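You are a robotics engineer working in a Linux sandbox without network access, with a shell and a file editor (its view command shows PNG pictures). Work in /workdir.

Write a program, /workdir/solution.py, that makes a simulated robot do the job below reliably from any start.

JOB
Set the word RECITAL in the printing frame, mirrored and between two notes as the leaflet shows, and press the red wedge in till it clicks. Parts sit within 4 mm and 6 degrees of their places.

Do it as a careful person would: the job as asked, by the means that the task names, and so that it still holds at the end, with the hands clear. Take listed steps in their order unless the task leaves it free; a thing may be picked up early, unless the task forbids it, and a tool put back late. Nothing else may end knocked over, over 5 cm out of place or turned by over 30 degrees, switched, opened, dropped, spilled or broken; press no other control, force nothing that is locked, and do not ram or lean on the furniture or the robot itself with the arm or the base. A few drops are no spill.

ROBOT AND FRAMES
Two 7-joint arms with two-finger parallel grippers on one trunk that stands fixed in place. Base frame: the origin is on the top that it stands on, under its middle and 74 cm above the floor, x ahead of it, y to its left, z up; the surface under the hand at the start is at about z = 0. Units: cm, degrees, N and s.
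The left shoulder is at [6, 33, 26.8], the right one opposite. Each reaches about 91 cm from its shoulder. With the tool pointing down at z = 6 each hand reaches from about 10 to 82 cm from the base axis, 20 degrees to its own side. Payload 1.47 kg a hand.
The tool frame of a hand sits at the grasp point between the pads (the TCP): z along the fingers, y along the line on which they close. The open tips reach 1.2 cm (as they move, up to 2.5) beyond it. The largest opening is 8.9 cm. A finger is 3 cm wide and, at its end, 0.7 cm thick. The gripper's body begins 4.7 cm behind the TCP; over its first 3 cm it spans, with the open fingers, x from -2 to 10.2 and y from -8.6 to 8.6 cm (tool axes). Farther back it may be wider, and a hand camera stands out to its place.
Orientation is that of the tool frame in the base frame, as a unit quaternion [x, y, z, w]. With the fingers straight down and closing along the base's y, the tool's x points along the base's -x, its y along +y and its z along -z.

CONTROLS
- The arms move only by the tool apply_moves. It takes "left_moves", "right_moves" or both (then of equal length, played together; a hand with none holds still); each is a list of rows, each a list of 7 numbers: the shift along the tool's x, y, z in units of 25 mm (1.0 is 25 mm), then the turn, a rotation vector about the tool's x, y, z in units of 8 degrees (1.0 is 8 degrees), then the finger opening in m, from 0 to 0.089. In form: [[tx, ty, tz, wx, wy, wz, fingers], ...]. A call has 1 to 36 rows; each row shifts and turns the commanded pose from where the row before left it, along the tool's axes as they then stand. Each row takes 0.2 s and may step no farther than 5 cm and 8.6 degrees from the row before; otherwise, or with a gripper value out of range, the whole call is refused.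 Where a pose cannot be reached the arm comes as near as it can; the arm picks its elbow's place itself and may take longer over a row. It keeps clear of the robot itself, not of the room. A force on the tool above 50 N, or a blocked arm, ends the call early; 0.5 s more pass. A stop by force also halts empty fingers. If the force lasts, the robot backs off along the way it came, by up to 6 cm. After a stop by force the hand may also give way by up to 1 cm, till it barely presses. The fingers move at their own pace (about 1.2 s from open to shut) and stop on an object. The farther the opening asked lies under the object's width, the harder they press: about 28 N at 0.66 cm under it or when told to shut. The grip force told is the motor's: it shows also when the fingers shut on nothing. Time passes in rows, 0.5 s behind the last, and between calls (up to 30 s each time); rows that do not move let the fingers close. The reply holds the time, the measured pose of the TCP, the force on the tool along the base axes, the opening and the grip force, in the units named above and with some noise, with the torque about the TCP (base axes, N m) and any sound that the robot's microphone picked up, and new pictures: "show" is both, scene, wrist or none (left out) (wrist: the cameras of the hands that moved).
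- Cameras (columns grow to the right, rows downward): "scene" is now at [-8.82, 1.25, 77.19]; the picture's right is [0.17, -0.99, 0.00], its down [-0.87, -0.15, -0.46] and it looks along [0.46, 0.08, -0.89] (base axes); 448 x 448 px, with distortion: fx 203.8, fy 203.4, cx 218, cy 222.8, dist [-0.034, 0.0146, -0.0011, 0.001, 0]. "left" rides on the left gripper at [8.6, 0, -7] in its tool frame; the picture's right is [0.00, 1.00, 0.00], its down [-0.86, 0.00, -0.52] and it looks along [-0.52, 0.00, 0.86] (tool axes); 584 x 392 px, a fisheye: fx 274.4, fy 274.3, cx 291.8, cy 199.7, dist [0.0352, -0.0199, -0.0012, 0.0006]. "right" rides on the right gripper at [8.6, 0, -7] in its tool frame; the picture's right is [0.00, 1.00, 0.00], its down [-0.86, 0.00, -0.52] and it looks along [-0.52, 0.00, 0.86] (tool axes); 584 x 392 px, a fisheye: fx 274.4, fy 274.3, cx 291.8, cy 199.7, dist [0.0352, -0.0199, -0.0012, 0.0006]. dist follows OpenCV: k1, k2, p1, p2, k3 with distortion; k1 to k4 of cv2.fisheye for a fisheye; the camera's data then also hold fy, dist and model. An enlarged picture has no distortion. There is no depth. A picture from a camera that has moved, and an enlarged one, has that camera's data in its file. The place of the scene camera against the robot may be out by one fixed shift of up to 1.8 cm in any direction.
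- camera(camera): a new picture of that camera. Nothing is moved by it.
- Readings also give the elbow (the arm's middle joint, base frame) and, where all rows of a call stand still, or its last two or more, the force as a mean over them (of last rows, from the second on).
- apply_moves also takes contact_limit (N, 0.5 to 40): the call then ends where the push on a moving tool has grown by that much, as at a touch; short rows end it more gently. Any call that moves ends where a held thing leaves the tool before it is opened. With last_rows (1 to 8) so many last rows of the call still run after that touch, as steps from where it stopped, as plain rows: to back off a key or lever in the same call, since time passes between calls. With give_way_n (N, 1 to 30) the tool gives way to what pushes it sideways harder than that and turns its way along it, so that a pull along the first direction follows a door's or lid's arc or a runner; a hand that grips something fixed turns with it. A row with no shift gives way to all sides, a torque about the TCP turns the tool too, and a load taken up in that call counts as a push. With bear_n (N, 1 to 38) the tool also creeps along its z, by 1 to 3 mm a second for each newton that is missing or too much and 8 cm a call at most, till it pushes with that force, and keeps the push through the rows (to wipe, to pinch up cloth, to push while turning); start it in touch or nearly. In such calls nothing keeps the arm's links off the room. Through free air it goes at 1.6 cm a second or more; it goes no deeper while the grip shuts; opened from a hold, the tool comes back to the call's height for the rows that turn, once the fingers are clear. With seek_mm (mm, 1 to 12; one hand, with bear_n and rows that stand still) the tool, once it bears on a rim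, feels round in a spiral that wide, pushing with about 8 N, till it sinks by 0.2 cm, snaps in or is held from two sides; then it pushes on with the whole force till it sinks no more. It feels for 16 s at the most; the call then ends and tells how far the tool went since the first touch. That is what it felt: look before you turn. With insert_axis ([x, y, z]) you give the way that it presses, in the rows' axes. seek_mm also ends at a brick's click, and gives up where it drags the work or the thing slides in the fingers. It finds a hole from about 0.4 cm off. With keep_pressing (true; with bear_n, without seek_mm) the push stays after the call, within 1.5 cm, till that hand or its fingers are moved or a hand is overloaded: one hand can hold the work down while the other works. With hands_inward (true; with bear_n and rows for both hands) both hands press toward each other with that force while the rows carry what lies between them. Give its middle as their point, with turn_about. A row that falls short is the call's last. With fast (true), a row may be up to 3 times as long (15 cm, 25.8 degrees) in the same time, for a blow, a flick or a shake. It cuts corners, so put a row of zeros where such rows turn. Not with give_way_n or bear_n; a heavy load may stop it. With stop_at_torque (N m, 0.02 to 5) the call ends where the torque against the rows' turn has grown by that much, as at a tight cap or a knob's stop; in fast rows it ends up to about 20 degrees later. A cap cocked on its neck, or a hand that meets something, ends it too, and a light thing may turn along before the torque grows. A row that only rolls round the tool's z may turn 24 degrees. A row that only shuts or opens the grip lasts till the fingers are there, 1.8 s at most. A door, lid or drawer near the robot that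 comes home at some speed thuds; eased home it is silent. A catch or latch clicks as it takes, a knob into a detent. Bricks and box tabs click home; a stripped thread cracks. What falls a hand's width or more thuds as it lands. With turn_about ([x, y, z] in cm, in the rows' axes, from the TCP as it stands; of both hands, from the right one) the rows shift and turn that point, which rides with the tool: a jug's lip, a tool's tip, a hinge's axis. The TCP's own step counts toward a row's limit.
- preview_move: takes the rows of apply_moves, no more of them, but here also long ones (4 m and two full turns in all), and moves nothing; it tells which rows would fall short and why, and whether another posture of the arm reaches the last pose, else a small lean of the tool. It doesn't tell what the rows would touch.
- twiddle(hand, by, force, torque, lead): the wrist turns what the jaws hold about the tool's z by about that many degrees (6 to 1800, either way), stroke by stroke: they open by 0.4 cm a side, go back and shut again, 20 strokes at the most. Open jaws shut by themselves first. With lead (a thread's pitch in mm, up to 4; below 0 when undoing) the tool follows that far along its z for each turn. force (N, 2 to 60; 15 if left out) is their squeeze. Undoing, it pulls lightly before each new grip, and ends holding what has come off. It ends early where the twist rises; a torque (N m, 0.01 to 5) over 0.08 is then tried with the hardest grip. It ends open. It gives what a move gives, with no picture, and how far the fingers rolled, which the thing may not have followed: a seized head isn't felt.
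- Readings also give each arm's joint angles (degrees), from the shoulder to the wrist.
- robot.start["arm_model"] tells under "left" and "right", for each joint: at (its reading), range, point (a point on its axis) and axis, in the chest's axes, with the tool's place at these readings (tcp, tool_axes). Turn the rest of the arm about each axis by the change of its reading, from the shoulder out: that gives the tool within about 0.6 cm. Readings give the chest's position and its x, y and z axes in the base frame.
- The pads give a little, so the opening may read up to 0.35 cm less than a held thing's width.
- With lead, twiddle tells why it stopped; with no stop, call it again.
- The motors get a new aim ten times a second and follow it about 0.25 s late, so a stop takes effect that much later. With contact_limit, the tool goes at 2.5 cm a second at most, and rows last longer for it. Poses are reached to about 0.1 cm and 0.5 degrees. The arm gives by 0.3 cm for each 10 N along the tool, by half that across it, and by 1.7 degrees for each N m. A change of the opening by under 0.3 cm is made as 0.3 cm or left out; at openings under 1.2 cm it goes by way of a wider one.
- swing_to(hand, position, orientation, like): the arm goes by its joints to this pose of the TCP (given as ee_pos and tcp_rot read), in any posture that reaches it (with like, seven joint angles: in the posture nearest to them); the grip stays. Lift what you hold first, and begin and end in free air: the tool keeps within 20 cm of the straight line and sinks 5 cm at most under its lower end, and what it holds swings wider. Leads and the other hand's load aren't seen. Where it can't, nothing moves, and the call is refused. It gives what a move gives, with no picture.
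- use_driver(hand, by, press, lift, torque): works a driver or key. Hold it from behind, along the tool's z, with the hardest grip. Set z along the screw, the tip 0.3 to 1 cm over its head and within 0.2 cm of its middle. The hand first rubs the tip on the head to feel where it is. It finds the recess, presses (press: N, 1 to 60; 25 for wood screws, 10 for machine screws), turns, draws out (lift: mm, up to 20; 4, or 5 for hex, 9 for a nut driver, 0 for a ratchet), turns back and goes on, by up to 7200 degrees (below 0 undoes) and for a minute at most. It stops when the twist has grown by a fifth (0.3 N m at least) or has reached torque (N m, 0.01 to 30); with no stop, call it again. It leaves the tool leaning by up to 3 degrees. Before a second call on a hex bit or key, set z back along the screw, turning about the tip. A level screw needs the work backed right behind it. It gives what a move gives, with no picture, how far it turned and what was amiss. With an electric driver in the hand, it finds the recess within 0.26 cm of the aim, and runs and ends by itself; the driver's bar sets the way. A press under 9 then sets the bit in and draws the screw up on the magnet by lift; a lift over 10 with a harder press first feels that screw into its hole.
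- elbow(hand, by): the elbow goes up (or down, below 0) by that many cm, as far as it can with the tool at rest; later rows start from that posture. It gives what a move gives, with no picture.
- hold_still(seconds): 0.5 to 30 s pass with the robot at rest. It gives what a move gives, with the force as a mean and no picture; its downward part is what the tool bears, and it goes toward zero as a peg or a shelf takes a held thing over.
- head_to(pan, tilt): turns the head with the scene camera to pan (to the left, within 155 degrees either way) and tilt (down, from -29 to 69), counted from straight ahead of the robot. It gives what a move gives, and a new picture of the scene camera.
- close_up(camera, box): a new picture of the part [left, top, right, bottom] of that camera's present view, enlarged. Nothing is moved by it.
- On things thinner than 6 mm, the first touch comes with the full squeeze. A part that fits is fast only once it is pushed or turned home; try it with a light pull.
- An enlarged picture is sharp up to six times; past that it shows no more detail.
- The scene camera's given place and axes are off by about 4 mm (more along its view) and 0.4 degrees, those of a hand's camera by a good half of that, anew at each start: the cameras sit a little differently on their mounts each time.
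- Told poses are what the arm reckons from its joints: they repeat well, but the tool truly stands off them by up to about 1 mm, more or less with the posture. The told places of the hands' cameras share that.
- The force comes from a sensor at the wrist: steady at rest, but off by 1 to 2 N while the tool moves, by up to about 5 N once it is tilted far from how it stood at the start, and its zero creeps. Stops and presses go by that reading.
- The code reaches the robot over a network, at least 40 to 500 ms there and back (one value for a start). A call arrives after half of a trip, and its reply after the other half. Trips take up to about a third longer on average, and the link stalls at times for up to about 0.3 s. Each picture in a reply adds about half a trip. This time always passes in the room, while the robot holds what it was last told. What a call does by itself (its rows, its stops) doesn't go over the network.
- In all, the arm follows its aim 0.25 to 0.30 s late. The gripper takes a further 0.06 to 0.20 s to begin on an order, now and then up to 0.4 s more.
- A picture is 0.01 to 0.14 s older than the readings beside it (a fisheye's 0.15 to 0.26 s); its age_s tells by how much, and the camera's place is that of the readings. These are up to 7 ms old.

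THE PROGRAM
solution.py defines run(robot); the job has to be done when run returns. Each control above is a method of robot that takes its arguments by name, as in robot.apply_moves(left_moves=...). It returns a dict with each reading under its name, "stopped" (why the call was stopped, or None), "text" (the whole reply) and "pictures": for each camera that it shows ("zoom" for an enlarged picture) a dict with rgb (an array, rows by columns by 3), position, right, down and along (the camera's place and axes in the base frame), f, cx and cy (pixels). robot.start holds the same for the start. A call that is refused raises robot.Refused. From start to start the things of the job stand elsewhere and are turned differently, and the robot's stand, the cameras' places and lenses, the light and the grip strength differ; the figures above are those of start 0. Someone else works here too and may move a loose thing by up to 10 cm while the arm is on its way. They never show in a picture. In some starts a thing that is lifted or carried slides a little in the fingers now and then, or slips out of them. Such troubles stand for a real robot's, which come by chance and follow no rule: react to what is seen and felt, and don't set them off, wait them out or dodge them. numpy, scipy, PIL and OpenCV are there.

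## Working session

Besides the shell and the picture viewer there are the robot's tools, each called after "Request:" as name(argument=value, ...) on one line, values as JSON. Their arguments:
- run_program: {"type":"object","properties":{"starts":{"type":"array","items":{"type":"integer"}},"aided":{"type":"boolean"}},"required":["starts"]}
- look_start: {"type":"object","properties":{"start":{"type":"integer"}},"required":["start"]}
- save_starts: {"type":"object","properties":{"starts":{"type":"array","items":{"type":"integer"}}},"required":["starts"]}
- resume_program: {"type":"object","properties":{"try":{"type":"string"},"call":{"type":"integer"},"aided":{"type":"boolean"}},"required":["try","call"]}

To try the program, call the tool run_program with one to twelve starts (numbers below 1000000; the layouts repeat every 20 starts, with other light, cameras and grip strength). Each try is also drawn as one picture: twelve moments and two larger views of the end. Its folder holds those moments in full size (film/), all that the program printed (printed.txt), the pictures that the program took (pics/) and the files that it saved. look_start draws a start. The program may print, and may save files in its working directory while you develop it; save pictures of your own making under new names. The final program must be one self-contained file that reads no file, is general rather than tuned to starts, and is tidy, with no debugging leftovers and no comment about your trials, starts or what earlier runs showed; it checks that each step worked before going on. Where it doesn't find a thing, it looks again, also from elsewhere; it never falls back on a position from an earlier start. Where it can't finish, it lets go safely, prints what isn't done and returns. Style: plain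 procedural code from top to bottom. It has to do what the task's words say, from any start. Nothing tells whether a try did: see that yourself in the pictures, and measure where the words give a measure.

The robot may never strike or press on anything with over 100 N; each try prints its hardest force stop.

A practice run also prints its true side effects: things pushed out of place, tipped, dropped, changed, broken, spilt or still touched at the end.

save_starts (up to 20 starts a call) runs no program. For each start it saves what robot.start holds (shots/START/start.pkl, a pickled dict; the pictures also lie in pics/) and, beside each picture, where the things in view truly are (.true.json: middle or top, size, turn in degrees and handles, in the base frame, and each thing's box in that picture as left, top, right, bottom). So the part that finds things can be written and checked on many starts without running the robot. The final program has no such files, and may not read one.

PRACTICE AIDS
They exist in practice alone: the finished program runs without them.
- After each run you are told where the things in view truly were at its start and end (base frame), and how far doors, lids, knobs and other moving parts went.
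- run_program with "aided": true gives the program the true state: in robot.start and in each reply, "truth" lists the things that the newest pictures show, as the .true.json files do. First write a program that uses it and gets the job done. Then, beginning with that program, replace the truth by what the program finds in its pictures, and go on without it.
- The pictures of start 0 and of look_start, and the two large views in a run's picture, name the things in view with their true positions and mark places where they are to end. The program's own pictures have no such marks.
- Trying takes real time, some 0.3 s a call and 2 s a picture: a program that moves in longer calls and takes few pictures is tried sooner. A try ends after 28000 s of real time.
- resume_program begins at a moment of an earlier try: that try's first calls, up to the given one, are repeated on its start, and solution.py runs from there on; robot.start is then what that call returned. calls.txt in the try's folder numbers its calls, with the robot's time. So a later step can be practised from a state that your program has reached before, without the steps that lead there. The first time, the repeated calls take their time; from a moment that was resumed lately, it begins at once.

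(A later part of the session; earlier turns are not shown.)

```bash
cd /workdir && cat dev/p5_see.py
```

```text
# ---------------------------------------------------------------- looking

def remounted(camera, change):
    """A camera's place and axes after a shift and a turn in its own axes."""
    return camera.place + change[:3] @ camera.axes, spin(np.radians(change[3:])) @ camera.axes


def lens_of(raw):
    return dict(f=np.array([raw['f'], raw.get('fy', raw['f'])]), centre=np.array([raw['cx'], raw['cy']]),
                fisheye=raw['dist'] if raw.get('model') == 'fisheye' else None)


def hand_camera(hand, raw):
    """A hand's camera, in the tool's axes, as one of its pictures tells it."""
    place, R = tool(hand)
    return SimpleNamespace(place=(raw['position'] - place) @ R, size=np.array(raw['rgb'].shape[1::-1]), lens=lens_of(raw),
                           axes=np.array([raw['right'], raw['down'], raw['along']]) @ R, gains=white_balance(raw['rgb']))


def view_from(hand, lens):
    place, R = tool(hand)
    return SimpleNamespace(place=place + R @ W.cameras[hand].place, axes=W.cameras[hand].axes @ R.T, **lens)


def as_picture(hand, raw):
    picture = view_from(hand, lens_of(raw))
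    picture.rgb = raw['rgb']
    add_layers(picture, W.cameras[hand].gains)
    return picture


def wide_picture(hand):
    return as_picture(hand, do('camera', camera=hand)['pictures'][hand])


def close_picture(hand, place, width=9.5):
    """An enlarged picture of what lies around place."""
    view, size = view_from(hand, W.cameras[hand].lens), W.cameras[hand].size
    side = int(np.clip(view.f[0] * width / norm(place - view.place), 98, size.min()))
    left, top = np.clip(project(view, place) - side / 2, 0, size - side).astype(int).tolist()
    return as_picture(hand, do('close_up', camera=hand, box=[left, top, left + side, top + side])['pictures']['zoom'])


def aim(hands, place, distance, heading, tilts=(0, 15, -15, 30)):
    """Points one of the hands' cameras at place, if possible from the side of heading; gives that hand."""
    options = []
    for hand in hands:
        for off, tilt in lattice(np.arange(-180, 180, 30), tilts):
            R, camera = down(heading + off, tilt), W.cameras[hand]
            found = cheapest_posture(hand, place - R @ (camera.place + distance * camera.axes[2]), R)
            if found:
                options.append((found[0] + abs(off) / 15 + abs(tilt) / 10, hand, found[1]))
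    if not options:
        raise Trouble('no camera can look there')
    _, hand, joints = min(options, key=lambda option: option[0])
    travel(hand, joints)
    return hand


# ---------------------------------------------------------------- finding the frame, the boards and the leaflet

def rim(half, z):
    """Points round a level rectangle."""
    return np.vstack([lattice(np.linspace(-0.9, 0.9, 7) * half[0], (-half[1], half[1]), [z]),
                      lattice((-half[0], half[0]), np.linspace(-0.8, 0.8, 4) * half[1], [z])])


def locate(picture, layer, inside, outside, xs, ys, headings):
    """Finds a thing on the table by a layer that is high at its inside points and low at its outside points."""
    points = np.vstack([inside, outside])
    weights = np.r_[np.full(len(inside), 1 / len(inside)), np.full(len(outside), -1 / len(outside))]
    step, swivel = xs[1] - xs[0], headings[1] - headings[0]
    for _ in range(3):
        spots = lattice(xs, ys, [0])
        scores = np.array([sample(picture, layer, spots[:, None] + points @ turn(2, h).T) @ weights for h in headings])
        k, i = np.unravel_index(scores.argmax(), scores.shape)
        thing = flat_thing(*spots[i, :2], headings[k])
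        step, swivel, around = step / 3, swivel / 3, np.arange(-4, 5)
        xs, ys, headings = spots[i, 0] + around * step, spots[i, 1] + around * step, headings[k] + around * swivel
    thing.score = scores.max()
    return thing


def darkness(picture, layer):
    return np.clip(1 - layer / np.percentile(picture.light, 70), 0, 0.8)


def locate_frame(picture):
    """The frame is dark blue but for the light label on its front wall."""
    inside = np.vstack([rim(FRAME_HALF - 0.5, FRAME_TOP), lattice(range(-8, 9, 2), [-1.2, 1.2], [FRAME_TOP])])
    outside = np.vstack([rim(FRAME_HALF + 0.6, FRAME_TOP), rim(FRAME_HALF + 1.5, FRAME_TOP)])
    dark = darkness(picture, picture.unblue)
    frame = locate(picture, dark, inside, outside, np.arange(10, 46, 1.2), np.arange(-30, 40, 1.2), np.arange(0, 180, 6.0))
    label = lattice(np.linspace(-2.5, 2.5, 11), [LABEL_Y - 0.4, LABEL_Y - 0.1], [FRAME_TOP])
    front, back = sample(picture, dark, to_world(frame, [label, label * [1, -1, 1]])).mean(1)
    if front > back:
        frame.R = frame.R @ turn(2, 180)
    return frame if frame.score > 0.25 and abs(front - back) > 0.2 else None


def locate_boards(picture):
    """A dark board lies on either side of the frame."""
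    inside = np.vstack([rim(BOARD_HALF - inset, BOARD_TOP) for inset in (0.4, 1.5, 5)])
    outside = np.vstack([rim(BOARD_HALF + outset, BOARD_TOP) for outset in (0.4, 1.5)])
    boards = [locate(picture, darkness(picture, picture.light), inside, outside, np.arange(15, 46, 1.5),
                     W.frame.place[1] + side * np.arange(12, 42, 1.5), np.arange(-30, 31, 5.0)) for side in (1, -1)]
    return [board for board in boards if board.score > 0.12]


def locate_leaflet(picture):
    """The leaflet stands behind the work. Near its foot are two dark drawings of the frame, above them a grey band."""
    def on_face(border, band):
        drawings = [to_world(flat_thing(*drawing), rim(np.array([7.1, 2.05]) + border, 0))
                    for drawing in ((-4.05, 5.3, -7), (12, 4.85, 0))]
        flat = np.vstack(drawings + [lattice(range(-18, 18, 3), [band], [0])])
        return flat @ turn(0, 90 - np.degrees(LEAFLET_LEAN)).T + [0, LEAFLET_FOOT, 0]

    leaflet = locate(picture, darkness(picture, picture.light), on_face(-0.5, 12), on_face(0.7, 16),
                     np.arange(46, 72, 0.8), np.arange(-35, 36, 0.8), np.arange(-114, -65, 3.0))
    return leaflet if leaflet.score > 0.2 else None


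def frame_edges(picture, frame, reach):
    """Points of the frame's outline, up to reach from where expected: ray, outward normal, distance and height."""
    offsets = np.arange(-reach - 0.3, reach + 0.3, 0.02)
    edges = []
    for axis, sign in ((0, 1), (0, -1), (1, 1), (1, -1)):
        normal, length = sign * np.eye(3)[axis], FRAME_HALF[1 - axis] - 0.5
        z = FRAME_TOP if to_local(frame, picture.place) @ normal < FRAME_HALF[axis] else 0.0
        line = normal * FRAME_HALF[axis] + z * UP + np.arange(-length, length, 0.2)[:, None] * np.eye(3)[1 - axis]
        points = to_world(frame, line[:, None] + offsets[:, None] * normal)
        light = cv2.blur(sample(picture, picture.unblue, points), (3, 1))
        no_wood = sample(picture, picture.wood + picture.red, points) < 0.3
        slope = (light[:, 19:-11] - light[:, 11:-19]) * no_wood[:, 15:-15] * no_wood[:, 30:]
        for i in np.flatnonzero((slope.max(1) > 15) & in_picture(picture, points, 4).all(1)):
            crest = np.maximum(slope[i] - 0.6 * slope[i].max(), 0) * (abs(offsets - offsets[slope[i].argmax()]) < 0.2)[:-30]
            ray = picture.axes @ (crest @ points[i, 15:-15] / crest.sum() - picture.place)
            edges.append([*ray, *normal, FRAME_HALF[axis], z])
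    return np.reshape(edges, (-1, 8))


def edge_errors(picture, edges, frame, mount):
    """By how much edge points miss the frame's outline."""
    eye, axes = remounted(picture, mount)
    rays = edges[:, :3] @ axes
    points = eye + rays * ((edges[:, 7] - eye[2]) / rays[:, 2])[:, None]
    return (to_local(frame, points) * edges[:, 3:6]).sum(1) - edges[:, 6]


def fit_frame(pictures, frame, mount_doubt=1e-4):
    """The frame fitted to its outline in some pictures, or None; and the shift and turn of the camera's mount."""
    start = np.array([*frame.place[:2], heading_of(frame.R[:, 0]), 0, 0, 0, 0, 0, 0])
    doubt = np.r_[5, 5, 20, np.full(6, mount_doubt)]

    def errors(change):
        values = start + change * doubt
        return np.concatenate([edge_errors(picture, points, flat_thing(*values[:3]), values[3:])
                               for picture, points in zip(pictures, edges)])

    change = np.zeros(9)
    for reach, scale in ((0.9, 0.1), (0.6, 0.03)):
        edges = [frame_edges(picture, frame, reach) for picture in pictures]
        if min(len(points) for points in edges) < 50:
            return None, None
        for _ in range(4):
            weights = 1 / np.hypot(1, errors(change) / scale)
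            change = least_squares(lambda c: np.r_[errors(c) * weights, 0.2 * c], change, max_nfev=3).x
        frame = flat_thing(*(start + change * doubt)[:3])
    if (abs(errors(change)) < 0.08).mean() < 0.6:
        return None, None
    return frame, (change * doubt)[3:]


def adopt_frame(frame):
    """Takes a new place of the frame, and with it of the parts that are set."""
    for part in W.row:
        part.place, part.R = to_world(frame, to_local(W.frame, part.place)), frame.R @ W.frame.R.T @ part.R
    W.frame = frame


OVERVIEWS = [((36, 5, 0), 180), ((36, -12, 0), 150), ((36, 20, 0), 210), ((28, 0, 0), 90), ((28, 10, 0), 270)]
LEAFLET_VIEWS = [((62, 0, 16), 180), ((62, -15, 16), 150), ((62, 20, 16), 210)]


def search(hand, locator, views, name):
    """Looks down from high up, from one view after the other, until a thing is found."""
    for place, heading in views:
        aim([hand], np.array(place), 52 - place[2] / 2, heading, [10])
        thing = locator(wide_picture(hand))
        if thing:
            return thing
    raise Trouble(f'the {name} was not found')


def find_layout():
    """Finds the leaflet, the frame and the boards."""
    W.leaflet = search('left', locate_leaflet, LEAFLET_VIEWS, 'leaflet')
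    W.frame = search('left', locate_frame, OVERVIEWS, 'frame')
    W.boards = locate_boards(wide_picture('left'))
    W.middle = np.mean([thing.place[1] for thing in [W.frame] + W.boards])


def calibrate(hand):
    """Measures the frame from three sides, which also tells how the hand's camera really sits."""
    for _ in range(3):
        pictures = []
        for distance, side in ((30, 90), (21, 0), (21, 180)):
            aim([hand], to_world(W.frame, FRAME_TOP * UP), distance, heading_of(W.frame.R[:, 0]) + side, [0])
            pictures.append(wide_picture(hand))
        frame, mount = fit_frame(pictures, W.frame, 0.25)
        if frame:
            camera = W.cameras[hand]
            camera.place, camera.axes = remounted(camera, mount)
            return adopt_frame(frame)
        adopt_frame(search(hand, locate_frame, OVERVIEWS, 'frame'))
    raise Trouble('the frame could not be measured')


# ---------------------------------------------------------------- finding the parts

def unexplained(picture):
    """The places at which wood or red shows that nothing known accounts for, and whether each is red."""
    known = np.zeros(picture.rgb.shape[:2], np.uint8)
    for part in known_parts():
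        paint(known, picture, part.kind, part.place, part.R, 1, 1)
    paint_label(known, picture, 1)
    free = 1 - cv2.dilate(known, np.ones((5, 5))).astype(np.float32)
    xs, ys = np.arange(-10, 70, 0.2), W.middle + np.arange(-64, 64, 0.2)
    points = lattice(xs, ys, [1.8]).reshape(len(xs), len(ys), 3)
    found = []
    for red in (False, True):
        mask = (sample(picture, free * (picture.red if red else picture.wood), points) > 0.5).astype(np.uint8)
        for operation, size in ((cv2.MORPH_CLOSE, 7), (cv2.MORPH_OPEN, 5)):
            mask = cv2.morphologyEx(mask, operation, cv2.getStructuringElement(cv2.MORPH_ELLIPSE, (size, size)))
        _, _, stats, centres = cv2.connectedComponentsWithStats(mask)
        for (_, _, width, height, area), (j, i) in zip(stats[1:], centres[1:]):
            place = points[int(i), int(j)]
            sight_line = np.linspace(place, picture.place, 60)
            at_work = -4 < place[0] < W.leaflet.place[0] and abs(place[1] - W.middle) < 52
            if area > 55 and max(width, height) < 50 and at_work and leaflet_gap(sight_line).min() > 0.3:
                found.append((place, red))
    return found


def examine(hand, place, red, before=None):
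    """Makes out the part at place in an enlarged picture and notes it; gives it, or None."""
    part = recognise(close_picture(hand, place), place, red, before)
    if part:
        W.loose = [other for other in W.loose if norm(other.place - part.place) > 1.8] + [part]
    return part


def survey(hand):
    """Notes the parts in a camera's view that are not known yet; gives the places that stay in doubt."""
    doubtful = []
    for place, red in unexplained(wide_picture(hand)):
        if all(norm(part.place - place) > 1.5 for part in known_parts()) and not examine(hand, place, red):
            doubtful.append((place, red))
    return doubtful


def look_closer(place, red, heading, before=None):
    """Examines what lies at place, aslant from the side of heading."""
    try:
        return examine(aim(SIDE, place, 22, heading, (-12, 0, 15, 30)), place, red, before)
    except Trouble:
        return before


def make_sure(part):
    """Looks at a part from further sides until there is no doubt about it; gives it, or None."""
    red = part.kind == 'wedge'
    telling_side = heading_of(part.R[:, 1 if red else 2])
    for off in (0, 90, 180, 270):
        if part and not part.sure:
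            forget(part)
            W.last_seen = part.place
            part = look_closer(part.place, red, telling_side + off, part)
    return part


def find(kind):
    """A loose part of a kind. If none is known, looks where one was lost, then all over the table."""
    def candidates():
        return [part for part in W.loose if part.kind == kind]

    areas = [np.array([x, W.middle + y, 0.0]) for x in (32, 12) for y in (0, 25, -25, 42, -42)]
    if W.last_seen is not None:
        areas = [W.last_seen * [1, 1, 0]] * 2 + sorted(areas, key=lambda area: norm(area - W.last_seen))
    for number, area in enumerate(areas * 2):
        if candidates() and W.last_seen is None:
            break
        W.last_seen = None
        heading = 180 + 135 * number
        try:
            doubtful = survey(aim(SIDE, area, 38, heading))
        except Trouble:
            continue
        for place, red in doubtful:
            if not candidates() and red == (kind == 'wedge') and norm(place - area) < 25:
                look_closer(place, red, heading + 90)
        for part in W.loose:
            if not candidates() and kind != 'wedge' and norm(part.place - area) < 25:
                make_sure(part)
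                W.last_seen = None
    if not candidates():
        raise Failure(f'the {kind} was not found')
    return max(reversed(candidates()), key=lambda part: (outside_by(W.frame, FRAME_HALF, part.place) < 0, part.sure))
```

```bash
cd /workdir && cat dev/p6_plan.py
```

```text
# ---------------------------------------------------------------- planning grips

HOVER = 8.2  # the height of the fingertips from which they go down to a part or a place
PAD_INSET = 0.2  # the pads end this far from a part's left face, clear of its neighbour in the row
OPEN_BY = 1.3
EASY, NO_WAY = 15.0, 99.0  # costs of grips


def tool_for(held, place, R):
    """The tool's pose that puts a held part, given in the tool's axes, in a pose."""
    R_tool = R @ held.R.T
    return place - R_tool @ held.place, R_tool


def slot_pose(kind, gap=0.0):
    """The pose of the next part in the slot, a gap to the right of its place."""
    x = sum(SIZE[part.kind][0] for part in W.row) - SLOT_HALF[0] + gap + SIZE[kind][0] / 2
    return to_world(W.frame, [x, SLOT_Y, SLOT_FLOOR + SIZE[kind][2] / 2]), W.frame.R


def hover_over(place, R, way=UP):
    """The tool's place, back along a way, from which it comes down to a pose."""
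    return place + way * max(3, (HOVER - place[2] - 3 * R[2, 2]) / way[2])


def is_free(place, R, way, opening, part=None):
    """Whether the hand gets down to a pose without touching anything but the part."""
    points = place + hand_points(opening) @ R.T
    return table_gap(np.vstack([points + back * way for back in (0, 1.5, 3)]), part).min() > 0.04


def reach(hand, place, R, way=UP):
    """The cost and the joint angles of the best posture from which to come down to a pose, or None."""
    low, low_costs = postures(hand, place, R, at_work=True)
    high, high_costs = postures(hand, hover_over(place, R, way), R) if len(low) else (low, None)
    if not len(high):
        return None
    apart = cdist(high, low)
    costs = np.where(apart < 55, low_costs + apart / 25, np.inf).min(1) + high_costs
    costs += norm(high - joints_of(hand)) / 100
    return (costs.min(), high[costs.argmin()]) if np.isfinite(costs.min()) else None


def make_grip(part, offset, axes, width, up, rest, cost):
    """A grip given in the part's axes. It is to leave the part in a rest, or in the slot if that is None."""
    return SimpleNamespace(place=to_world(part, offset), R=part.R @ axes, width=width, way=part.R @ up, rest=rest,
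                           held=make_part(part.kind, -np.array(offset) @ axes, axes.T), cost=cost)


def setting_grips(part):
    """Grips on an upright part's front and back, so high that it can go straight into the slot."""
    size = SIZE[part.kind]
    for half_turn in (0, 180) if part.kind in ('I', 'wedge') else (0,):
        twin = make_part(part.kind, part.place, part.R @ turn(2, half_turn))
        for heading, depth in lattice((0, 180), (1.0, 0.7)):
            aside = 0 if part.kind == 'wedge' else PAD_HALF_WIDTH + PAD_INSET - size[0] / 2
            offset = [aside, 0, size[2] / 2 - depth + fingertip(size[1])]
            yield make_grip(twin, offset, down(heading), size[1], UP, None, 15 * (1 - depth))


def leaning_grips(part, toward, angles, rest):
    """Grips with the hand leaning toward one of the part's level axes, its pads clear of the old and new ground."""
    up = RESTS[rest_of(part.R)][2]
    closing = np.cross(up, toward)
    points = OUTLINE[part.kind]
    width, middle = np.ptp(points @ closing), ((points @ closing).max() + (points @ closing).min()) / 2
    for angle, side, margin in lattice(angles, (1, -1), (0.25, 0.55)):
        back = np.cos(np.radians(angle)) * up + np.sin(np.radians(angle)) * toward
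        axes = np.column_stack([np.cross(back, side * closing), side * closing, -back])
        tip = middle * closing
        for ground in [up] if rest[2] @ up else [up, toward]:
            tip = tip + ground * max(-0.2, (points @ ground).min() + margin + PAD_HALF_WIDTH * abs(axes[:, 0] @ ground))
        if ((BODY[part.kind] - tip) @ back).max() > 0.4:
            cost = 6 * margin + 2 * (1 - abs(closing[1])) + (angle / 20 if rest[2] @ up else abs(angle - 45) / 10)
            yield make_grip(part, tip + fingertip(width) * back, axes, width, up, rest, cost)


def useful_grips(part):
    """Grips that bring a part on: into the slot, or by a quarter turn nearer to upright."""
    now = rest_of(part.R)
    if now == 0:
        return list(setting_grips(part))
    return [grip for rest, needed in zip(RESTS, TURNS_NEEDED) if needed == TURNS_NEEDED[now] - 1
            for grip in leaning_grips(part, rest[2], (25, 30, 35, 55, 60, 65), rest)]


def carrying_grips(part):
    """Grips that take a part, resting as it does, to a handier place."""
    rest = RESTS[rest_of(part.R)]
    return [grip for toward in (rest[0], -rest[0], rest[1], -rest[1])
            for grip in leaning_grips(part, toward, (0, 18, 35, 50), rest)]


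def workable(part, grips):
    """Those of the grips that an arm can take, each with its hand and posture, the best first."""
    plans = []
    for grip in grips:
        if grip.way[2] < 0.6 or not is_free(grip.place, grip.R, grip.way, grip.width + OPEN_BY, part):
            continue
        for hand in SIDE:
            start = reach(hand, grip.place, grip.R, grip.way)
            end = start and (reach(hand, *tool_for(grip.held, *slot_pose(part.kind))) if grip.rest is None else [0])
            if end:
                plans.append(SimpleNamespace(**{**vars(grip), 'hand': hand, 'joints': start[1],
                                                'cost': grip.cost + start[0] + end[0]}))
    return sorted(plans, key=lambda plan: plan.cost)


def free_spots(hand):
    """Level places with room around them, the handiest first."""
    spots = lattice(np.arange(16, 44, 2), W.middle + np.arange(-44, 45, 2), [0])
    room = np.minimum(outside_by(W.frame, FRAME_HALF, spots), leaflet_gap(spots) - 3)
    for place in [part.place for part in known_parts()] + W.blocked:
        room = np.minimum(room, norm(spots[:, :2] - place[:2]) - 2)
    for board in W.boards:
        beyond = outside_by(board, BOARD_HALF, spots)
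        spots[beyond < 0, 2] = BOARD_TOP
        room[abs(beyond) < 3.2] = 0
    costs = norm(spots - [34, 18 * SIDE[hand], 0]) / 4 - np.minimum(room, 8)
    return spots[room > 3.5][np.argsort(costs[room > 3.5])]


def find_stage(hand, held, width, rest):
    """Where to put a held part down in a rest: its pose there, the arm's posture and the cost of the next grip."""
    stages = []
    for spot in free_spots(hand)[:60:4]:
        options = []
        for R in turn(2, np.arange(0, 360, 30)) @ rest:
            staged = make_part(held.kind, spot + lowest(held.kind, R) * UP, R)
            pose = tool_for(held, staged.place, R)
            found = is_free(pose[0] + 0.3 * UP, pose[1], UP, width + OPEN_BY) and reach(hand, *pose)
            if found:
                options.append((found[0], staged, found[1]))
        for cost, staged, joints in sorted(options, key=lambda option: option[0])[:5]:
            onward = min([plan.cost for plan in workable(staged, useful_grips(staged))], default=NO_WAY)
            stages.append(SimpleNamespace(part=staged, joints=joints, cost=cost, onward=onward))
            if min(stage.onward for stage in stages) < EASY - 3 + len(stages) / 4:
                return min(stages, key=lambda stage: stage.cost + stage.onward)
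    return min(stages, key=lambda stage: stage.cost + stage.onward, default=None)


def first_with_a_future(plans, limit):
    """The first of some plans that ends in the slot, or at a place from where the next grip costs less than limit."""
    for plan in plans[:4]:
        stage = plan.rest is not None and find_stage(plan.hand, plan.held, plan.width, plan.rest)
        if plan.rest is None or stage and stage.onward < limit:
            return plan
    return None


def make_plan(part):
    """The grip by which a part is taken next. Where it lies awkwardly for the arms, it is carried elsewhere first."""
    direct = first_with_a_future(workable(part, useful_grips(part)), NO_WAY)
    cost = direct.cost + len(W.refused) if direct else NO_WAY
    if cost < EASY:
        return direct
    return first_with_a_future(workable(part, carrying_grips(part)), cost - 4) or direct


def ways_out(part):
    """Shifts by which a part slides freely to a place where it can be gripped, the best first."""
    body = to_world(part, lattice(*[np.linspace(-0.85, 0.85, 4)] * 3) * SIZE[part.kind] / 2)
    least_gap = min(table_gap(body).min(), 0.1) - 0.05
    ways = []
    for distance, heading in lattice((3, 6), range(0, 360, 30)):
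        shift = distance * W.frame.R @ turn(2, heading)[:, 0]
        if table_gap(np.vstack([body + share * shift for share in np.linspace(0, 1, 9)])).min() > least_gap:
            moved = make_part(part.kind, part.place + shift, part.R)
            plans = workable(moved, carrying_grips(moved))
            if plans:
                ways.append((plans[0].cost + distance / 3 - min(len(plans), 20) / 5, shift))
    return [shift for _, shift in sorted(ways, key=lambda way: way[0])]


def plan_drag(part):
    """For a part that offers no grip: how the shut fingers on its top can draw it out, or None."""
    top = part.place + lowest(part.kind, -part.R) * UP
    for shift in ways_out(part)[:5]:
        drags = []
        for hand, (heading, tilt) in itertools.product(SIDE, lattice(range(0, 360, 30), (0, -20, -35))):
            R = down(heading, tilt)
            place = top - R @ [-PAD_HALF_WIDTH * np.sign(np.round(R[2, 0], 3)), 0, fingertip(0)]
            if all(is_free(place + share * shift, R, UP, 0.0) for share in (0, 0.5, 1)):
                start, end = reach(hand, place, R), reach(hand, place + shift, R)
                if start and end:
                    drags.append(SimpleNamespace(hand=hand, place=place, R=R, shift=shift, joints=start[1],
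                                                 cost=start[0] + end[0] - tilt / 5))
        if drags:
            return min(drags, key=lambda drag: drag.cost)
    return None
```

```bash
cd /workdir && cat dev/p7_job.py
```

```text
# ---------------------------------------------------------------- handling the parts

SQUEEZE_BY = 1.0
ENTRY_GAP = 0.35  # a block goes down this far from its neighbour and is then slid up to it
TOUCH = 4.0
HARDEST_PRESS = 46.0


def still_held(hand):
    return W.now[hand + '_grip_width'] > W.opening[hand] + 0.35


def check_held(hand):
    if not still_held(hand):
        raise Trouble('it has slipped out')


def back_off(hand):
    rise(hand, HOVER - 3 * tool(hand)[1][2, 2])


def draw_out(part):
    """Draws a part out of a cramped place, with the shut fingers bearing lightly on its top."""
    drag = plan_drag(part)
    if drag is None:
        raise Trouble('it can be neither gripped nor drawn out')
    hand, R = drag.hand, drag.R
    travel(hand, drag.joints)
    set_fingers(hand, 0.0)
    check_reach(hand, drag.place, R)
    glide(hand, drag.place + UP, R, 0.5, contact_limit=TOUCH)
    glide(hand, drag.place - 0.8 * UP, R, 0.15, contact_limit=TOUCH)
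    glide(hand, tool(hand)[0] - 0.15 * UP, R)
    glide(hand, tool(hand)[0] + drag.shift - 0.1 * UP, R, 0.4, contact_limit=3 * TOUCH)
    back_off(hand)
    set_fingers(hand, 4.7)


def get_above(kind):
    """Brings a hand above a part and looks at it from there; gives the grip for it."""
    part, seen_by = make_sure(find(kind)), None
    for _ in range(5):
        if part is None or part.kind != kind:
            raise Trouble('it is not where it was seen')
        plan = make_plan(part)
        forget(part)
        W.last_seen = part.place
        if plan is None:
            draw_out(part)
            raise Trouble('it had to be drawn out first')
        set_fingers(plan.hand, plan.width + OPEN_BY)
        place, R = tool(plan.hand)
        if (seen_by == plan.hand and norm(hover_over(plan.place, plan.R, plan.way) - place) < 2.5
                and norm(turn_between(R, plan.R)) < 25):
            return plan
        travel(plan.hand, plan.joints)
        part, seen_by = examine(plan.hand, part.place, kind == 'wedge', part), plan.hand
    raise Trouble('its pose stays in doubt')


def pick_up(kind):
    """Takes a part and lifts it."""
    grip = get_above(kind)
    hand, hover = grip.hand, hover_over(grip.place, grip.R, grip.way)
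    glide(hand, hover, grip.R)
    check_reach(hand, grip.place, grip.R)
    if not glide(hand, grip.place, grip.R, 0.4, contact_limit=TOUCH):
        raise Trouble('the fingers met something')
    set_fingers(hand, max(0.0, grip.width - SQUEEZE_BY))
    if not -0.4 < W.now[hand + '_grip_width'] - grip.width < 0.15:
        set_fingers(hand, grip.width + OPEN_BY)
        raise Trouble('the fingers did not close on it')
    W.grip = grip
    glide(hand, hover, grip.R, 1.0)


def let_go(grip, by):
    set_fingers(grip.hand, grip.width + by)
    W.grip = None
    back_off(grip.hand)


def put_down(grip):
    """Puts the held part on a free spot, from where it is taken anew."""
    hand = grip.hand
    stage = find_stage(hand, grip.held, grip.width, grip.rest)
    if stage is None:
        raise Trouble('there is no place to put it down')
    part = stage.part
    travel(hand, stage.joints)
    place, R = tool_for(grip.held, part.place, part.R)
    glide(hand, hover_over(place, R), R)
    check_reach(hand, place, R)
    if glide(hand, place + 1.2 * UP, R, 0.5, contact_limit=TOUCH):
        glide(hand, place - 0.15 * UP, R, 0.15, contact_limit=TOUCH)
    check_held(hand)
    if tool(hand)[0][2] > place[2] + 0.9:
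        W.blocked.append(part.place)
        raise Trouble('it met something on its way down')
    let_go(grip, OPEN_BY)
    part.lead = 0.3
    part.sure = True
    W.loose.append(part)
    W.last_seen, W.refused = None, []


def see_held(grip):
    """Measures how the part lies in the fingers; tells whether it could be made out."""
    place, R = tool(grip.hand)
    expected = make_part(grip.held.kind, place + R @ grip.held.place, R @ grip.held.R)
    picture = close_picture(grip.hand, expected.place, 7.5)
    coarse, fine = (evidence(picture, expected.place, expected.kind == 'wedge', known_parts(), scale)
                    for scale in (24, 64))
    finger = lattice((-PAD_HALF_WIDTH, PAD_HALF_WIDTH), grip.width / 2 + np.array([-0.1, 1]), (-1, fingertip(grip.width)))
    for view, side in itertools.product((coarse, fine), (1, -1)):
        paint_hull(view.counts, view, place + finger * [1, side, 1] @ R.T, 0)
    guesses = [make_part(expected.kind, expected.place - sunk * UP, spin(np.radians(tipped) * R[:, 1]) @ expected.R)
               for sunk, tipped in lattice((0, 0.5), (0, 15, -15))]
    rough = min([refine(coarse, guess, 0.15, 8, turns=[R[:, 1]], anchor=expected) for guess in guesses],
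                key=lambda part: part.error)
    seen = refine(fine, rough, 0.05, 10, turns=[R[:, 1]], anchor=expected)
    if seen.misfit < 0.06:
        grip.held = make_part(seen.kind, (seen.place - place) @ R, R.T @ seen.R)
    return seen.misfit < 0.06


def follow_frame(hand):
    """Measures the frame from above the slot, which is exact across it; measures it anew if it seems to have moved."""
    frame, _ = fit_frame([wide_picture(hand)], W.frame)
    just_measured, W.just_measured = W.just_measured, False
    if frame and abs(to_local(W.frame, frame.place)[1]) < 0.5:
        frame.place = to_world(frame, to_local(frame, W.frame.place) * [1, 0, 0])
        adopt_frame(frame)
    elif not just_measured:
        calibrate(hand)
        W.just_measured = True
        raise Trouble('the frame had to be measured anew')


def lower_into_slot(grip):
    """Brings the held part down in the slot, feeling for the way in; tells whether it went in."""
    hand, kind = grip.hand, grip.held.kind
    follow_frame(hand)
    made_out = see_held(grip)
    along, across = W.frame.R[:, 0], W.frame.R[:, 1]
    place, R = tool_for(grip.held, *slot_pose(kind, 0.1 if kind == 'wedge' else ENTRY_GAP))
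    check_held(hand)
    if not made_out or not is_free(place + 0.25 * UP, R, UP, grip.width):
        grip.rest = RESTS[0]
        raise Trouble('it has shifted too far in the fingers')
    glide(hand, hover_over(place, R), R)
    check_reach(hand, place, R)
    depth = FRAME_TOP - SLOT_FLOOR
    for nudge in (0, 0.09, -0.09, 0.18, -0.18):
        entry = place + nudge * (along if kind == 'wedge' else across)
        if not glide(hand, entry + (depth + 0.35) * UP, R, 0.5, contact_limit=TOUCH):
            break
        glide(hand, entry - 0.1 * UP, R, 0.15, contact_limit=TOUCH)
        check_held(hand)
        if tool(hand)[0][2] < entry[2] + 0.4:
            return True
        glide(hand, tool(hand)[0] + 0.4 * UP, R)
    back_off(hand)
    return False


def seen_in_slot(hand, part):
    """A part that should be in the slot as a picture shows it there, or None."""
    picture = close_picture(hand, part.place + UP, 7.5)
    others = [other for other in known_parts() if other is not part]
    seen = part
    for scale, sigma in ((24, 0.13), (64, 0.05)):
        seen = refine(evidence(picture, seen.place, part.kind == 'wedge', others, scale), seen, sigma, 8, anchor=part)
    return seen if seen.misfit < 0.08 else None


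def is_in_place(seen, part):
    """Whether what was seen lies where a part of the row belongs. The wedge finds its seat as it is pressed."""
    leeway = 2 if part.kind == 'wedge' else 1
    return (seen is not None and (abs(to_local(part, seen.place)) < leeway * np.array([0.33, 0.25, 0.35])).all()
            and (abs(turn_between(part.R, seen.R)) < leeway * np.array([8, 10, 5])).all())


def misplaced(parts, hand=None):
    """Those of some parts that are not seen in their places: by a hand from where it is, or else from other sides."""
    for side in (90, 270, 0):
        if parts and not hand:
            middle = np.mean([part.place for part in parts], axis=0)
            hand = aim(SIDE, middle, 27, heading_of(W.frame.R[:, 0]) + side, (15, 30, 0))
        parts, hand = [part for part in parts if not is_in_place(seen_in_slot(hand, part), part)], None
    return parts


def set_in_slot(grip):
    """Sets the held part at the end of the row and checks that it sits there."""
    hand, kind = grip.hand, grip.held.kind
    found = reach(hand, *tool_for(grip.held, *slot_pose(kind)))
    if found is None:
        grip.rest = RESTS[0]
        raise Trouble('this grip does not reach the slot')
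    travel(hand, found[1])
    W.clicked = False
    if not any(lower_into_slot(grip) for _ in range(2)):
        grip.rest = RESTS[0]
        raise Trouble('it does not enter the slot')
    if kind != 'wedge':
        place, R = tool(hand)
        glide(hand, place - (ENTRY_GAP + 0.2) * W.frame.R[:, 0] + 0.05 * UP, R, 0.1, contact_limit=2 * TOUCH)
    let_go(grip, 0.8)
    part = make_part(kind, *slot_pose(kind))
    W.last_seen = part.place
    if misplaced([part], hand):
        raise Trouble('it does not sit right')
    part.in_row = True
    W.row.append(part)
    W.last_seen, W.refused = None, []


def recover():
    """Gets the working hand clear after something went wrong."""
    if W.grip and not still_held(W.grip.hand):
        W.last_seen = tool(W.grip.hand)[0]
        let_go(W.grip, OPEN_BY)
    if W.working:
        back_off(W.working)


def persist(name, step, attempts):
    """Repeats a step until it tells that it is done, starting anew wherever something goes wrong."""
    for _ in range(attempts):
        try:
            if step():
                return
        except (Trouble, W.robot.Refused) as trouble:
            print(f'{name}: {trouble}; trying again')
            recover()
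    raise Failure(f'{name} did not succeed')


def bring_on(kind):
    """Takes a part and sets it in the row, or puts it down nearer to upright; tells whether it is in the row."""
    if W.grip is None:
        pick_up(kind)
    check_held(W.grip.hand)
    if W.grip.rest is not None:
        put_down(W.grip)
        return False
    set_in_slot(W.grip)
    return True


def press_wedge():
    """Presses on the wedge with the shut fingers, harder and harder, until it clicks."""
    if W.clicked:
        return True
    tip = to_world(W.row[-1], [0.05, 0, SIZE['wedge'][2] / 2 + fingertip(0)])
    options = [(reach(hand, tip, R), hand, R) for hand in SIDE for R in (W.frame.R @ down(0), W.frame.R @ down(180))]
    options = [option for option in options if option[0]]
    if not options:
        raise Trouble('no hand reaches it')
    (_, joints), hand, R = min(options, key=lambda option: option[0][0])
    travel(hand, joints)
    follow_frame(hand)
    set_fingers(hand, 0.0)
    check_reach(hand, tip, R)
    glide(hand, tip + 1.5 * UP, R, 0.5, contact_limit=TOUCH)
    unloaded = np.array(do('hold_still', seconds=0.5)[hand + '_wrist_force'])
    glide(hand, tip - 0.3 * UP, R, 0.15, contact_limit=TOUCH)
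    force = np.zeros(3)
    while not W.clicked and force[2] < HARDEST_PRESS and tool(hand)[0][2] > tip[2] - 0.6:
        shift = (0.015 * force * [1, 1, 0] - 0.12 * UP) @ R
        reply = do('apply_moves', **{hand + '_moves': [[*(shift / 2.5).tolist(), 0, 0, 0, 0], [0] * 7, [0] * 7]})
        force = reply[hand + '_wrist_force'] - unloaded
        if reply['stopped']:
            break
    back_off(hand)
    set_fingers(hand, 4.7)
    if not W.clicked:
        raise Trouble('it has not clicked')
    return True


def check_row():
    """Looks at every part of the row once more."""
    doubtful = misplaced(W.row)
    if doubtful:
        raise Failure('not seen in place in the frame: ' + ', '.join(part.kind for part in doubtful))
    return True


# ---------------------------------------------------------------- the job

def get_ready():
    """Parks the arms, finds the things on the table and measures the cameras' mounts."""
    for hand in SIDE:
        rise(hand, 38)
        set_fingers(hand, 4.7)
    for hand in SIDE:
        park(hand)
    find_layout()
    doubtful = survey('left') + survey('right')
    calibrate('left')
    calibrate('right')
    for place, red in doubtful + survey('left'):
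        if all(norm(part.place - place) > 2 for part in W.loose):
            look_closer(place, red, 180)
    return True


def stand_clear():
    """Puts down what is still held and takes the working arm away."""
    if W.grip:
        W.grip.rest = RESTS[0] if W.grip.rest is None else W.grip.rest
        put_down(W.grip)
    if W.working:
        park(W.working)
    return True


def run(robot):
    vars(W).update(robot=robot, now=dict(robot.start), opening={hand: 8.9 for hand in SIDE}, working=None, grip=None,
                   refused=[], blocked=[], frame=None, leaflet=None, boards=[], loose=[], row=[], middle=0.0,
                   last_seen=None, just_measured=False, clicked=False)
    W.cameras = {hand: hand_camera(hand, robot.start['pictures'][hand]) for hand in SIDE}
    try:
        persist('finding the work', get_ready, 3)
        for kind in STEPS[len(W.row):]:
            persist(f'setting the {kind}', lambda: bring_on(kind), 20)
        persist('pressing the wedge', press_wedge, 3)
        persist('checking the row', check_row, 3)
        print('Done: the row is set and the wedge has clicked.')
    except Failure as failure:
        print(f'Not done: {failure}. Still to set: {STEPS[len(W.row):]}. The wedge has clicked: {W.clicked}.')
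    try:
        persist('standing clear', stand_clear, 4)
    except Failure as failure:
        print(f'Not done: {failure}.')
```

```bash
cd /workdir && cat dev/hook.py && cat dev/off.py && cat dev/sub.py && cat dev/tr.sh dev/brief.sh && ls runs runs/014_start8 && cat dev/truth.py
```

```text
# ---- development hooks
import time as _time, pickle as _pickle, traceback as _tb
np.set_printoptions(linewidth=200, suppress=True, precision=2)
_LOG = []
_N = [0]
_KN = {'music': 'note', 'red': 'wedge'}
def _truth(kind, place):
    best = None
    for t in W.now.get('truth') or []:
        n = t['name'].split()
        k = _KN.get(n[0]) or (n[1].upper() if n[0] == 'letter' else t['name'])
        if k == kind and 'centre' in t:
            d = norm(np.array(t['centre']) - place)
            if best is None or d < best[0]:
                best = (d, t)
    return '' if best is None else 'TRUE %s yaw %s tilt %s' % (best[1]['centre'], best[1]['yaw'], best[1]['tilt'])
def _show(p):
    if p is None:
        return 'None'
    c = p.place + (0.15 * p.R[:, 2] if p.kind != 'wedge' else 0)
    return '%s %s yaw %.1f rest %d lean %.1f misfit %.3f lead %.2f %s' % (p.kind, c, heading_of(p.R[:, 0]) if rest_of(p.R) not in (1, 2) else heading_of(p.R[:, 2]), rest_of(p.R), lean_of(p.R), getattr(p, 'misfit', -1), getattr(p, 'lead', 0), _truth(p.kind, p.place))
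def _say(*a):
    with open('diag.txt', 'a') as f:
        _print('[%d %.0f]' % (_N[0], W.now.get('clock', 0)), *a, file=f)
_print = print
def print(*a):
    _say(*a)
    if not ('trying again' in a[0]):
        _print(*a)
def _state():
    return {k: v for k, v in vars(W).items() if k not in ('robot', 'now', 'lens')}
def _wrap(name, after):
    f = globals()[name]
    def g(*a, **k):
        r = f(*a, **k)
        after(r, *a, **k)
        return r
    globals()[name] = g
class _Robot:
    def __init__(self, robot):
        self._r = robot
        self.start, self.Refused = robot.start, robot.Refused
    def __getattr__(self, name):
        def f(**k):
            _N[0] += 1
            try:
                r = getattr(self._r, name)(**k)
            except self.Refused as e:
                _say('REFUSED', name, e, np.array(k.get('like', 0)))
                raise
            if r.get('stopped'):
                h = W.working or 'left'
                _say('  stopped', name, r['stopped'][8:90].replace('the force on the tool changed by as much as', ''), r.get(h + '_ee_pos'), r.get(h + '_wrist_force'))
            if name == 'apply_moves' and W.working and W.opening[W.working] == 0:
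                _say('  press', r[W.working + '_ee_pos'], r[W.working + '_wrist_force'])
            for line in r['text'].split('\n'):
                if 'sound' in line or 'heard' in line or 'out of reach' in line or 'fall short' in line:
                    _say('  text:', line[:200])
            if name in ('camera', 'close_up'):
                _LOG.append(dict(n=_N[0], name=name, args=k, now={a: b for a, b in {**W.now, **r}.items() if a not in ('pictures', 'text', 'arm_model')}, state=_pickle.dumps(_state())))
            return r
        return f
_wrap('examine', lambda r, hand, place, red, before=None: _say('examine', hand[0], place, 'd%.0f' % norm(tool(hand)[0] - place), '->', _show(r)))
_wrap('make_plan', lambda r, part: _say('plan', part.kind, r and (r.hand, 'set' if r.rest is None else 'rest%d' % rest_of(r.rest), 'cost %.1f tilt %.0f' % (r.cost, np.degrees(np.arcsin(r.R[2, 0]))), r.joints.round())))
def _held(r, g):
    p, R = tool(g.hand)
    _say('held', r, g.held.place, turn_between(g.R0, g.held.R), 'planned', g.p0, 'width %.2f' % W.now[g.hand + '_grip_width'], _show(make_part(g.held.kind, p + R @ g.held.place, R @ g.held.R)))
_wrap('see_held', _held)
def _picked(r, kind):
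    W.grip.p0, W.grip.R0 = W.grip.held.place, W.grip.held.R
_wrap('pick_up', _picked)
def _fr(r, pics, frame, doubt=0):
    f, m = r
    _say('frame', f and (f.place[:2], '%.2f' % heading_of(f.R[:, 0])), m if doubt else '', _truth('printing frame', frame.place))
_wrap('fit_frame', _fr)
_wrap('plan_drag', lambda r, part: _say('drag', r and (r.hand, r.shift, r.cost, r.R[:, 2])))
_wrap('find_layout', lambda r: _say('layout', ['%s %.1f %.2f' % (t.place[:2], heading_of(t.R[:, 0]), t.score) for t in [W.frame, W.leaflet] + W.boards]))
_wrap('seen_in_slot', lambda r, hand, part: _say('in slot', r and ((r.place - part.place) @ W.frame.R, turn_between(W.frame.R, r.R)), _show(r)))
_wrap('lower_into_slot', lambda r, g: _say('lowered', r, (tool(g.hand)[0] - tool_for(g.held, *slot_pose(g.held.kind))[0]) @ W.frame.R, 'z %.2f' % tool(g.hand)[0][2], W.now[g.hand + '_wrist_force']))
_run = run
_hc = hand_camera
def hand_camera(hand, raw):
    return raw and _hc(hand, raw)
def run(robot):
    t = _time.time()
    for h in SIDE:
        robot.start['pictures'].setdefault(h, None)
    try:
        _run(_Robot(robot))
    except Exception:
        print(_tb.format_exc())
    _say('real time %.0f' % (_time.time() - t))
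    _pickle.dump(_LOG, open('log.pkl', 'wb'))
import sys,pickle,time,numpy as np,cv2
sys.path.insert(0,'/workdir/dev')
from truth import layout
import glob
for f in sorted(glob.glob('/workdir/dev/p[0-9]_*.py')): exec(compile(open(f).read(),f,'exec'))
np.set_printoptions(linewidth=200,suppress=True,precision=2)
def mkpic(p,gains=np.ones(3)):
    pic=SimpleNamespace(rgb=p['rgb'],place=np.array(p['position']),axes=np.array([p['right'],p['down'],p['along']]),f=np.array([p['f'],p.get('fy',p['f'])]),centre=np.array([p['cx'],p['cy']]),fisheye=p.get('dist') if p.get('model')=='fisheye' else None)
    add_layers(pic,gains);return pic
def overlay(pic,part,w=6.4,layer=False):
    v=window(pic,part.place,50,w)
    im=sample(pic,pic.rgb,v.points).copy()
    if layer: im=np.dstack([sample(pic,pic.red if part.kind=='wedge' else pic.wood,v.points)*200]*3).astype(np.uint8)
    m=paint(blank(v),v,part.kind,part.place,part.R)
    cs,_=cv2.findContours(m,cv2.RETR_LIST,cv2.CHAIN_APPROX_NONE);cv2.drawContours(im,cs,-1,(0,255,0),1)
    cv2.putText(im,'%s %.3f %.2f'%(part.kind,part.misfit,getattr(part,'lead',0)),(3,16),0,0.55,(255,255,0),2)
    return im[:,:,::-1]
from mont import mont
import json
class Replay:
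    def __init__(self,run,start='*'):
        self.dir=glob.glob('/workdir/runs/%03d_start%s'%(run,start))[0]
        self.log={e['n']:e for e in pickle.load(open(self.dir+'/log.pkl','rb'))}
    def at(self,n):
        e=self.log[n];vars(W).update(pickle.loads(e['state']));W.now=e['now']
        hand=e['args']['camera']
        fs=sorted([x for x in glob.glob(self.dir+'/pics/*.json') if 'true' not in x and '/000_' not in x],key=lambda x:int(x.split('/')[-1].split('_')[0]))
        f=fs[sorted(self.log).index(n)]
        raw=json.load(open(f));raw['rgb']=cv2.imread(f[:-4]+'png')[:,:,::-1].copy()
        raw=raw if 'position' in raw else {**raw,**raw.get('camera',{})}
        return hand,as_picture(hand,raw)
class Resumed(Replay):
    def at(self,n):
        e=self.log[n];vars(W).update(pickle.loads(e['state']));W.now=e['now']
        hand=e['args']['camera']
        fs=sorted([x for x in glob.glob(self.dir+'/pics/*.json') if 'true' not in x and '/000_' not in x],key=lambda x:int(x.split('/')[-1].split('_')[0]))
        f=fs[len(fs)-len(self.log)+sorted(self.log).index(n)]
        raw=json.load(open(f));raw['rgb']=cv2.imread(f[:-4]+'png')[:,:,::-1].copy()
        raw=raw if 'position' in raw else {**raw,**raw.get('camera',{})}
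        return hand,as_picture(hand,raw)
def sub(f,a,b):
    f='/workdir/dev/'+f
    s=open(f).read(); assert s.count(a)==1,(f,a,s.count(a)); open(f,'w').write(s.replace(a,b))
def between(f,a,b,new):
    f='/workdir/dev/'+f
    s=open(f).read(); assert s.count(a)==1,(f,a,s.count(a)); i=s.index(a); j=s.index(b,i+1) if b else len(s)
    open(f,'w').write(s[:i]+new+s[j:])
#!/bin/bash
for d in "$@"; do echo "== $d $(grep -E "real time" $d/diag.txt)"; grep -E "trying again|REFUSED|Not done|Traceback|Error|lowered False|held False|frame None|thud|drag" $d/diag.txt | sed -E "s/ +/ /g; s/; trying again//; s/the arm was stopped on its way: .*left the tool.*/DROP/; s/swing_to it found no way there; nothing moved//; s/setting the //" | cut -c1-130 | uniq -f2 -c; done
#!/bin/bash
# the lines of a run that tell of plans and troubles
for d in "$@"; do echo "== $d"; grep -E "plan |trying again|REFUSED|Not done|Done|Traceback|Error|real time|heard|lowered False|in slot None|held False|frame None" $d/diag.txt | sed -E "s/array//; s/ +/ /g" | cut -c1-150 | awk '{k=$3 $4 $5 $6; if (k!=p || $3!="plan") print; p=k}'; done
runs:
002_start2
003_start0
004_start0
005_start2
006_start2
007_start2
008_start0
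009_start0
010_start0
011_start0
012_start0
013_start1
013_start2
013_start3
013_start6
014_start15
014_start3
014_start4
014_start5
014_start6
014_start7
014_start8
014_start9
015_start3

runs/014_start8:
calls.txt
film
film.png
log.pkl
pics
printed.txt
solution.py
import json
def layout(s):
    out=[];seen=set()
    for c in ['scene','left','right']:
        for t in json.load(open(f'/workdir/shots/{s}/pics/000_{c}.true.json'))['things']:
            k=(t['name'],tuple(t.get('centre',())))
            if k in seen or 'size' not in t: continue
            seen.add(k); out.append(t)
    return out
```

```bash
cd /workdir && grep -n -B8 -A12 "forearm" runs/014_start8/printed.txt | cut -c1-260 | head -60; sed -n '210,222p' runs/014_start8/calls.txt | cut -c1-260
```

```text
49-[175 294] plan A ('left', 'set', 'cost 13.0 tilt 0', array([-25., -16.,   4., 154.,   2.,  41.,  36.]))
50-[183 310] frame (array([25.82, 19.95]), '-88.18')  TRUE [26.0, 19.0, 0.8] yaw -88.0 tilt 0
51-[191 321]   stopped swing_to (left hand): the held thing left the tool; the commanded pose is now the measured  [25.48, 21.53, 12.98] [0.0, 0.1, 0.1]
52-setting the A: the arm was stopped on its way: stopped (left hand): the held thing left the tool; the commanded pose is now the measured one; trying again
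53-[197 333] examine l [34.4 24.8  1.8] d32 -> A [34.5  24.98  1.4 ] yaw -146.2 rest 1 lean 0.0 misfit 0.002 lead 1.29 TRUE [34.5, 24.9, 1.4] yaw 28.0 tilt 90
54-[197 333] plan A ('right', 'rest0', 'cost 9.9 tilt -30', array([  45.,   30.,   23.,  107.,  -59.,   31., -102.]))
55-[205 350] examine r [34.62 25.06  1.4 ] d9 -> A [34.31 24.88  1.4 ] yaw -146.1 rest 1 lean 0.0 misfit 0.003 lead 1.93 TRUE [34.5, 24.9, 1.4] yaw 28.0 tilt 90
56-[205 350] plan A ('right', 'rest0', 'cost 8.4 tilt -30', array([  46.,   30.,   23.,  107.,  -59.,   30., -102.]))
57:[216 370]   stopped apply_moves in row 11 (right hand): the arm was blocked (forearm on something outside); the co [35.08, -22.03, 5.53] [-0.3, -0.7, -1.4]
58-setting the A: it met something on its way down; trying again
59-[223 381]   stopped apply_moves in row 8 (right hand):  was asked; the  [34.95, -12.15, 3.12] [-0.2, -0.9, -0.6]
60-[225 386] plan A ('right', 'set', 'cost 11.8 tilt 0', array([ 38., -10.,   2., 149.,   0.,  41.,  99.]))
61-[229 394] examine r [ 34.  -10.4   1.6] d10 -> A [ 33.82 -10.42   1.75] yaw 120.2 rest 0 lean 0.0 misfit 0.001 lead 2.70 TRUE [33.9, -10.4, 1.8] yaw 120.0 tilt 0
62-[229 394] plan A ('right', 'set', 'cost 8.9 tilt 0', array([ 38., -10.,   2., 149.,   0.,  41.,  99.]))
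63-[238 410] frame (array([25.84, 19.01]), '-87.82')  TRUE [26.0, 19.0, 0.8] yaw -88.0 tilt 0
64-[239 410] held True [0.41 0.02 2.38] [-0.    0.39 -0.  ] planned [ 0.3  -0.    2.46] width 3.39 A [26.12 24.4   9.  ] yaw -87.7 rest 0 lean 0.4 misfit -1.000 lead 0.00 TRUE [26.2, 24.4, 9.0] yaw -88.0 tilt 0
65-[243 418] lowered True [ 0.33 -0.01  0.03] z 4.14 [0.3, -0.2, 1.8]
66-[247 423] in slot (array([ 0.03,  0.05, -0.  ]), array([-0.01, -0.3 , -0.23])) A [26.19 24.27  1.88] yaw -88.0 rest 0 lean 0.3 misfit 0.002 lead 0.00 TRUE [26.3, 24.3, 1.9] yaw -88.0 tilt 0
67-[254 433] examine l [ 6.   51.17  1.  ] d13 -> T [ 6.14 50.41  1.15] yaw 152.0 rest 0 lean 0.0 misfit 0.001 lead 1.34 TRUE [6.3, 50.5, 1.2] yaw 152.0 tilt 0
68-[254 433] plan T ('left', 'rest0', 'cost 10.2 tilt -35', array([-97., -24., -21., 162.,  13.,  69.,  30.]))
69-[257 439] examine l [ 6.14 50.41  1.  ] d10 -> T [ 6.41 50.46  1.15] yaw 151.7 rest 0 lean 0.0 misfit 0.005 lead 0.84 TRUE [6.3, 50.5, 1.2] yaw 152.0 tilt 0
210 363.1 s apply_moves
211 365.3 s swing_to
212 367.2 s swing_to
213 368.5 s hold_still
214 369.6 s apply_moves
215 369.8 s preview_move
216 372.8 s apply_moves
217 374.2 s apply_moves
218 375.5 s swing_to
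219 376.7 s hold_still
220 377.6 s apply_moves
221 377.8 s preview_move
222 381.0 s apply_moves
```

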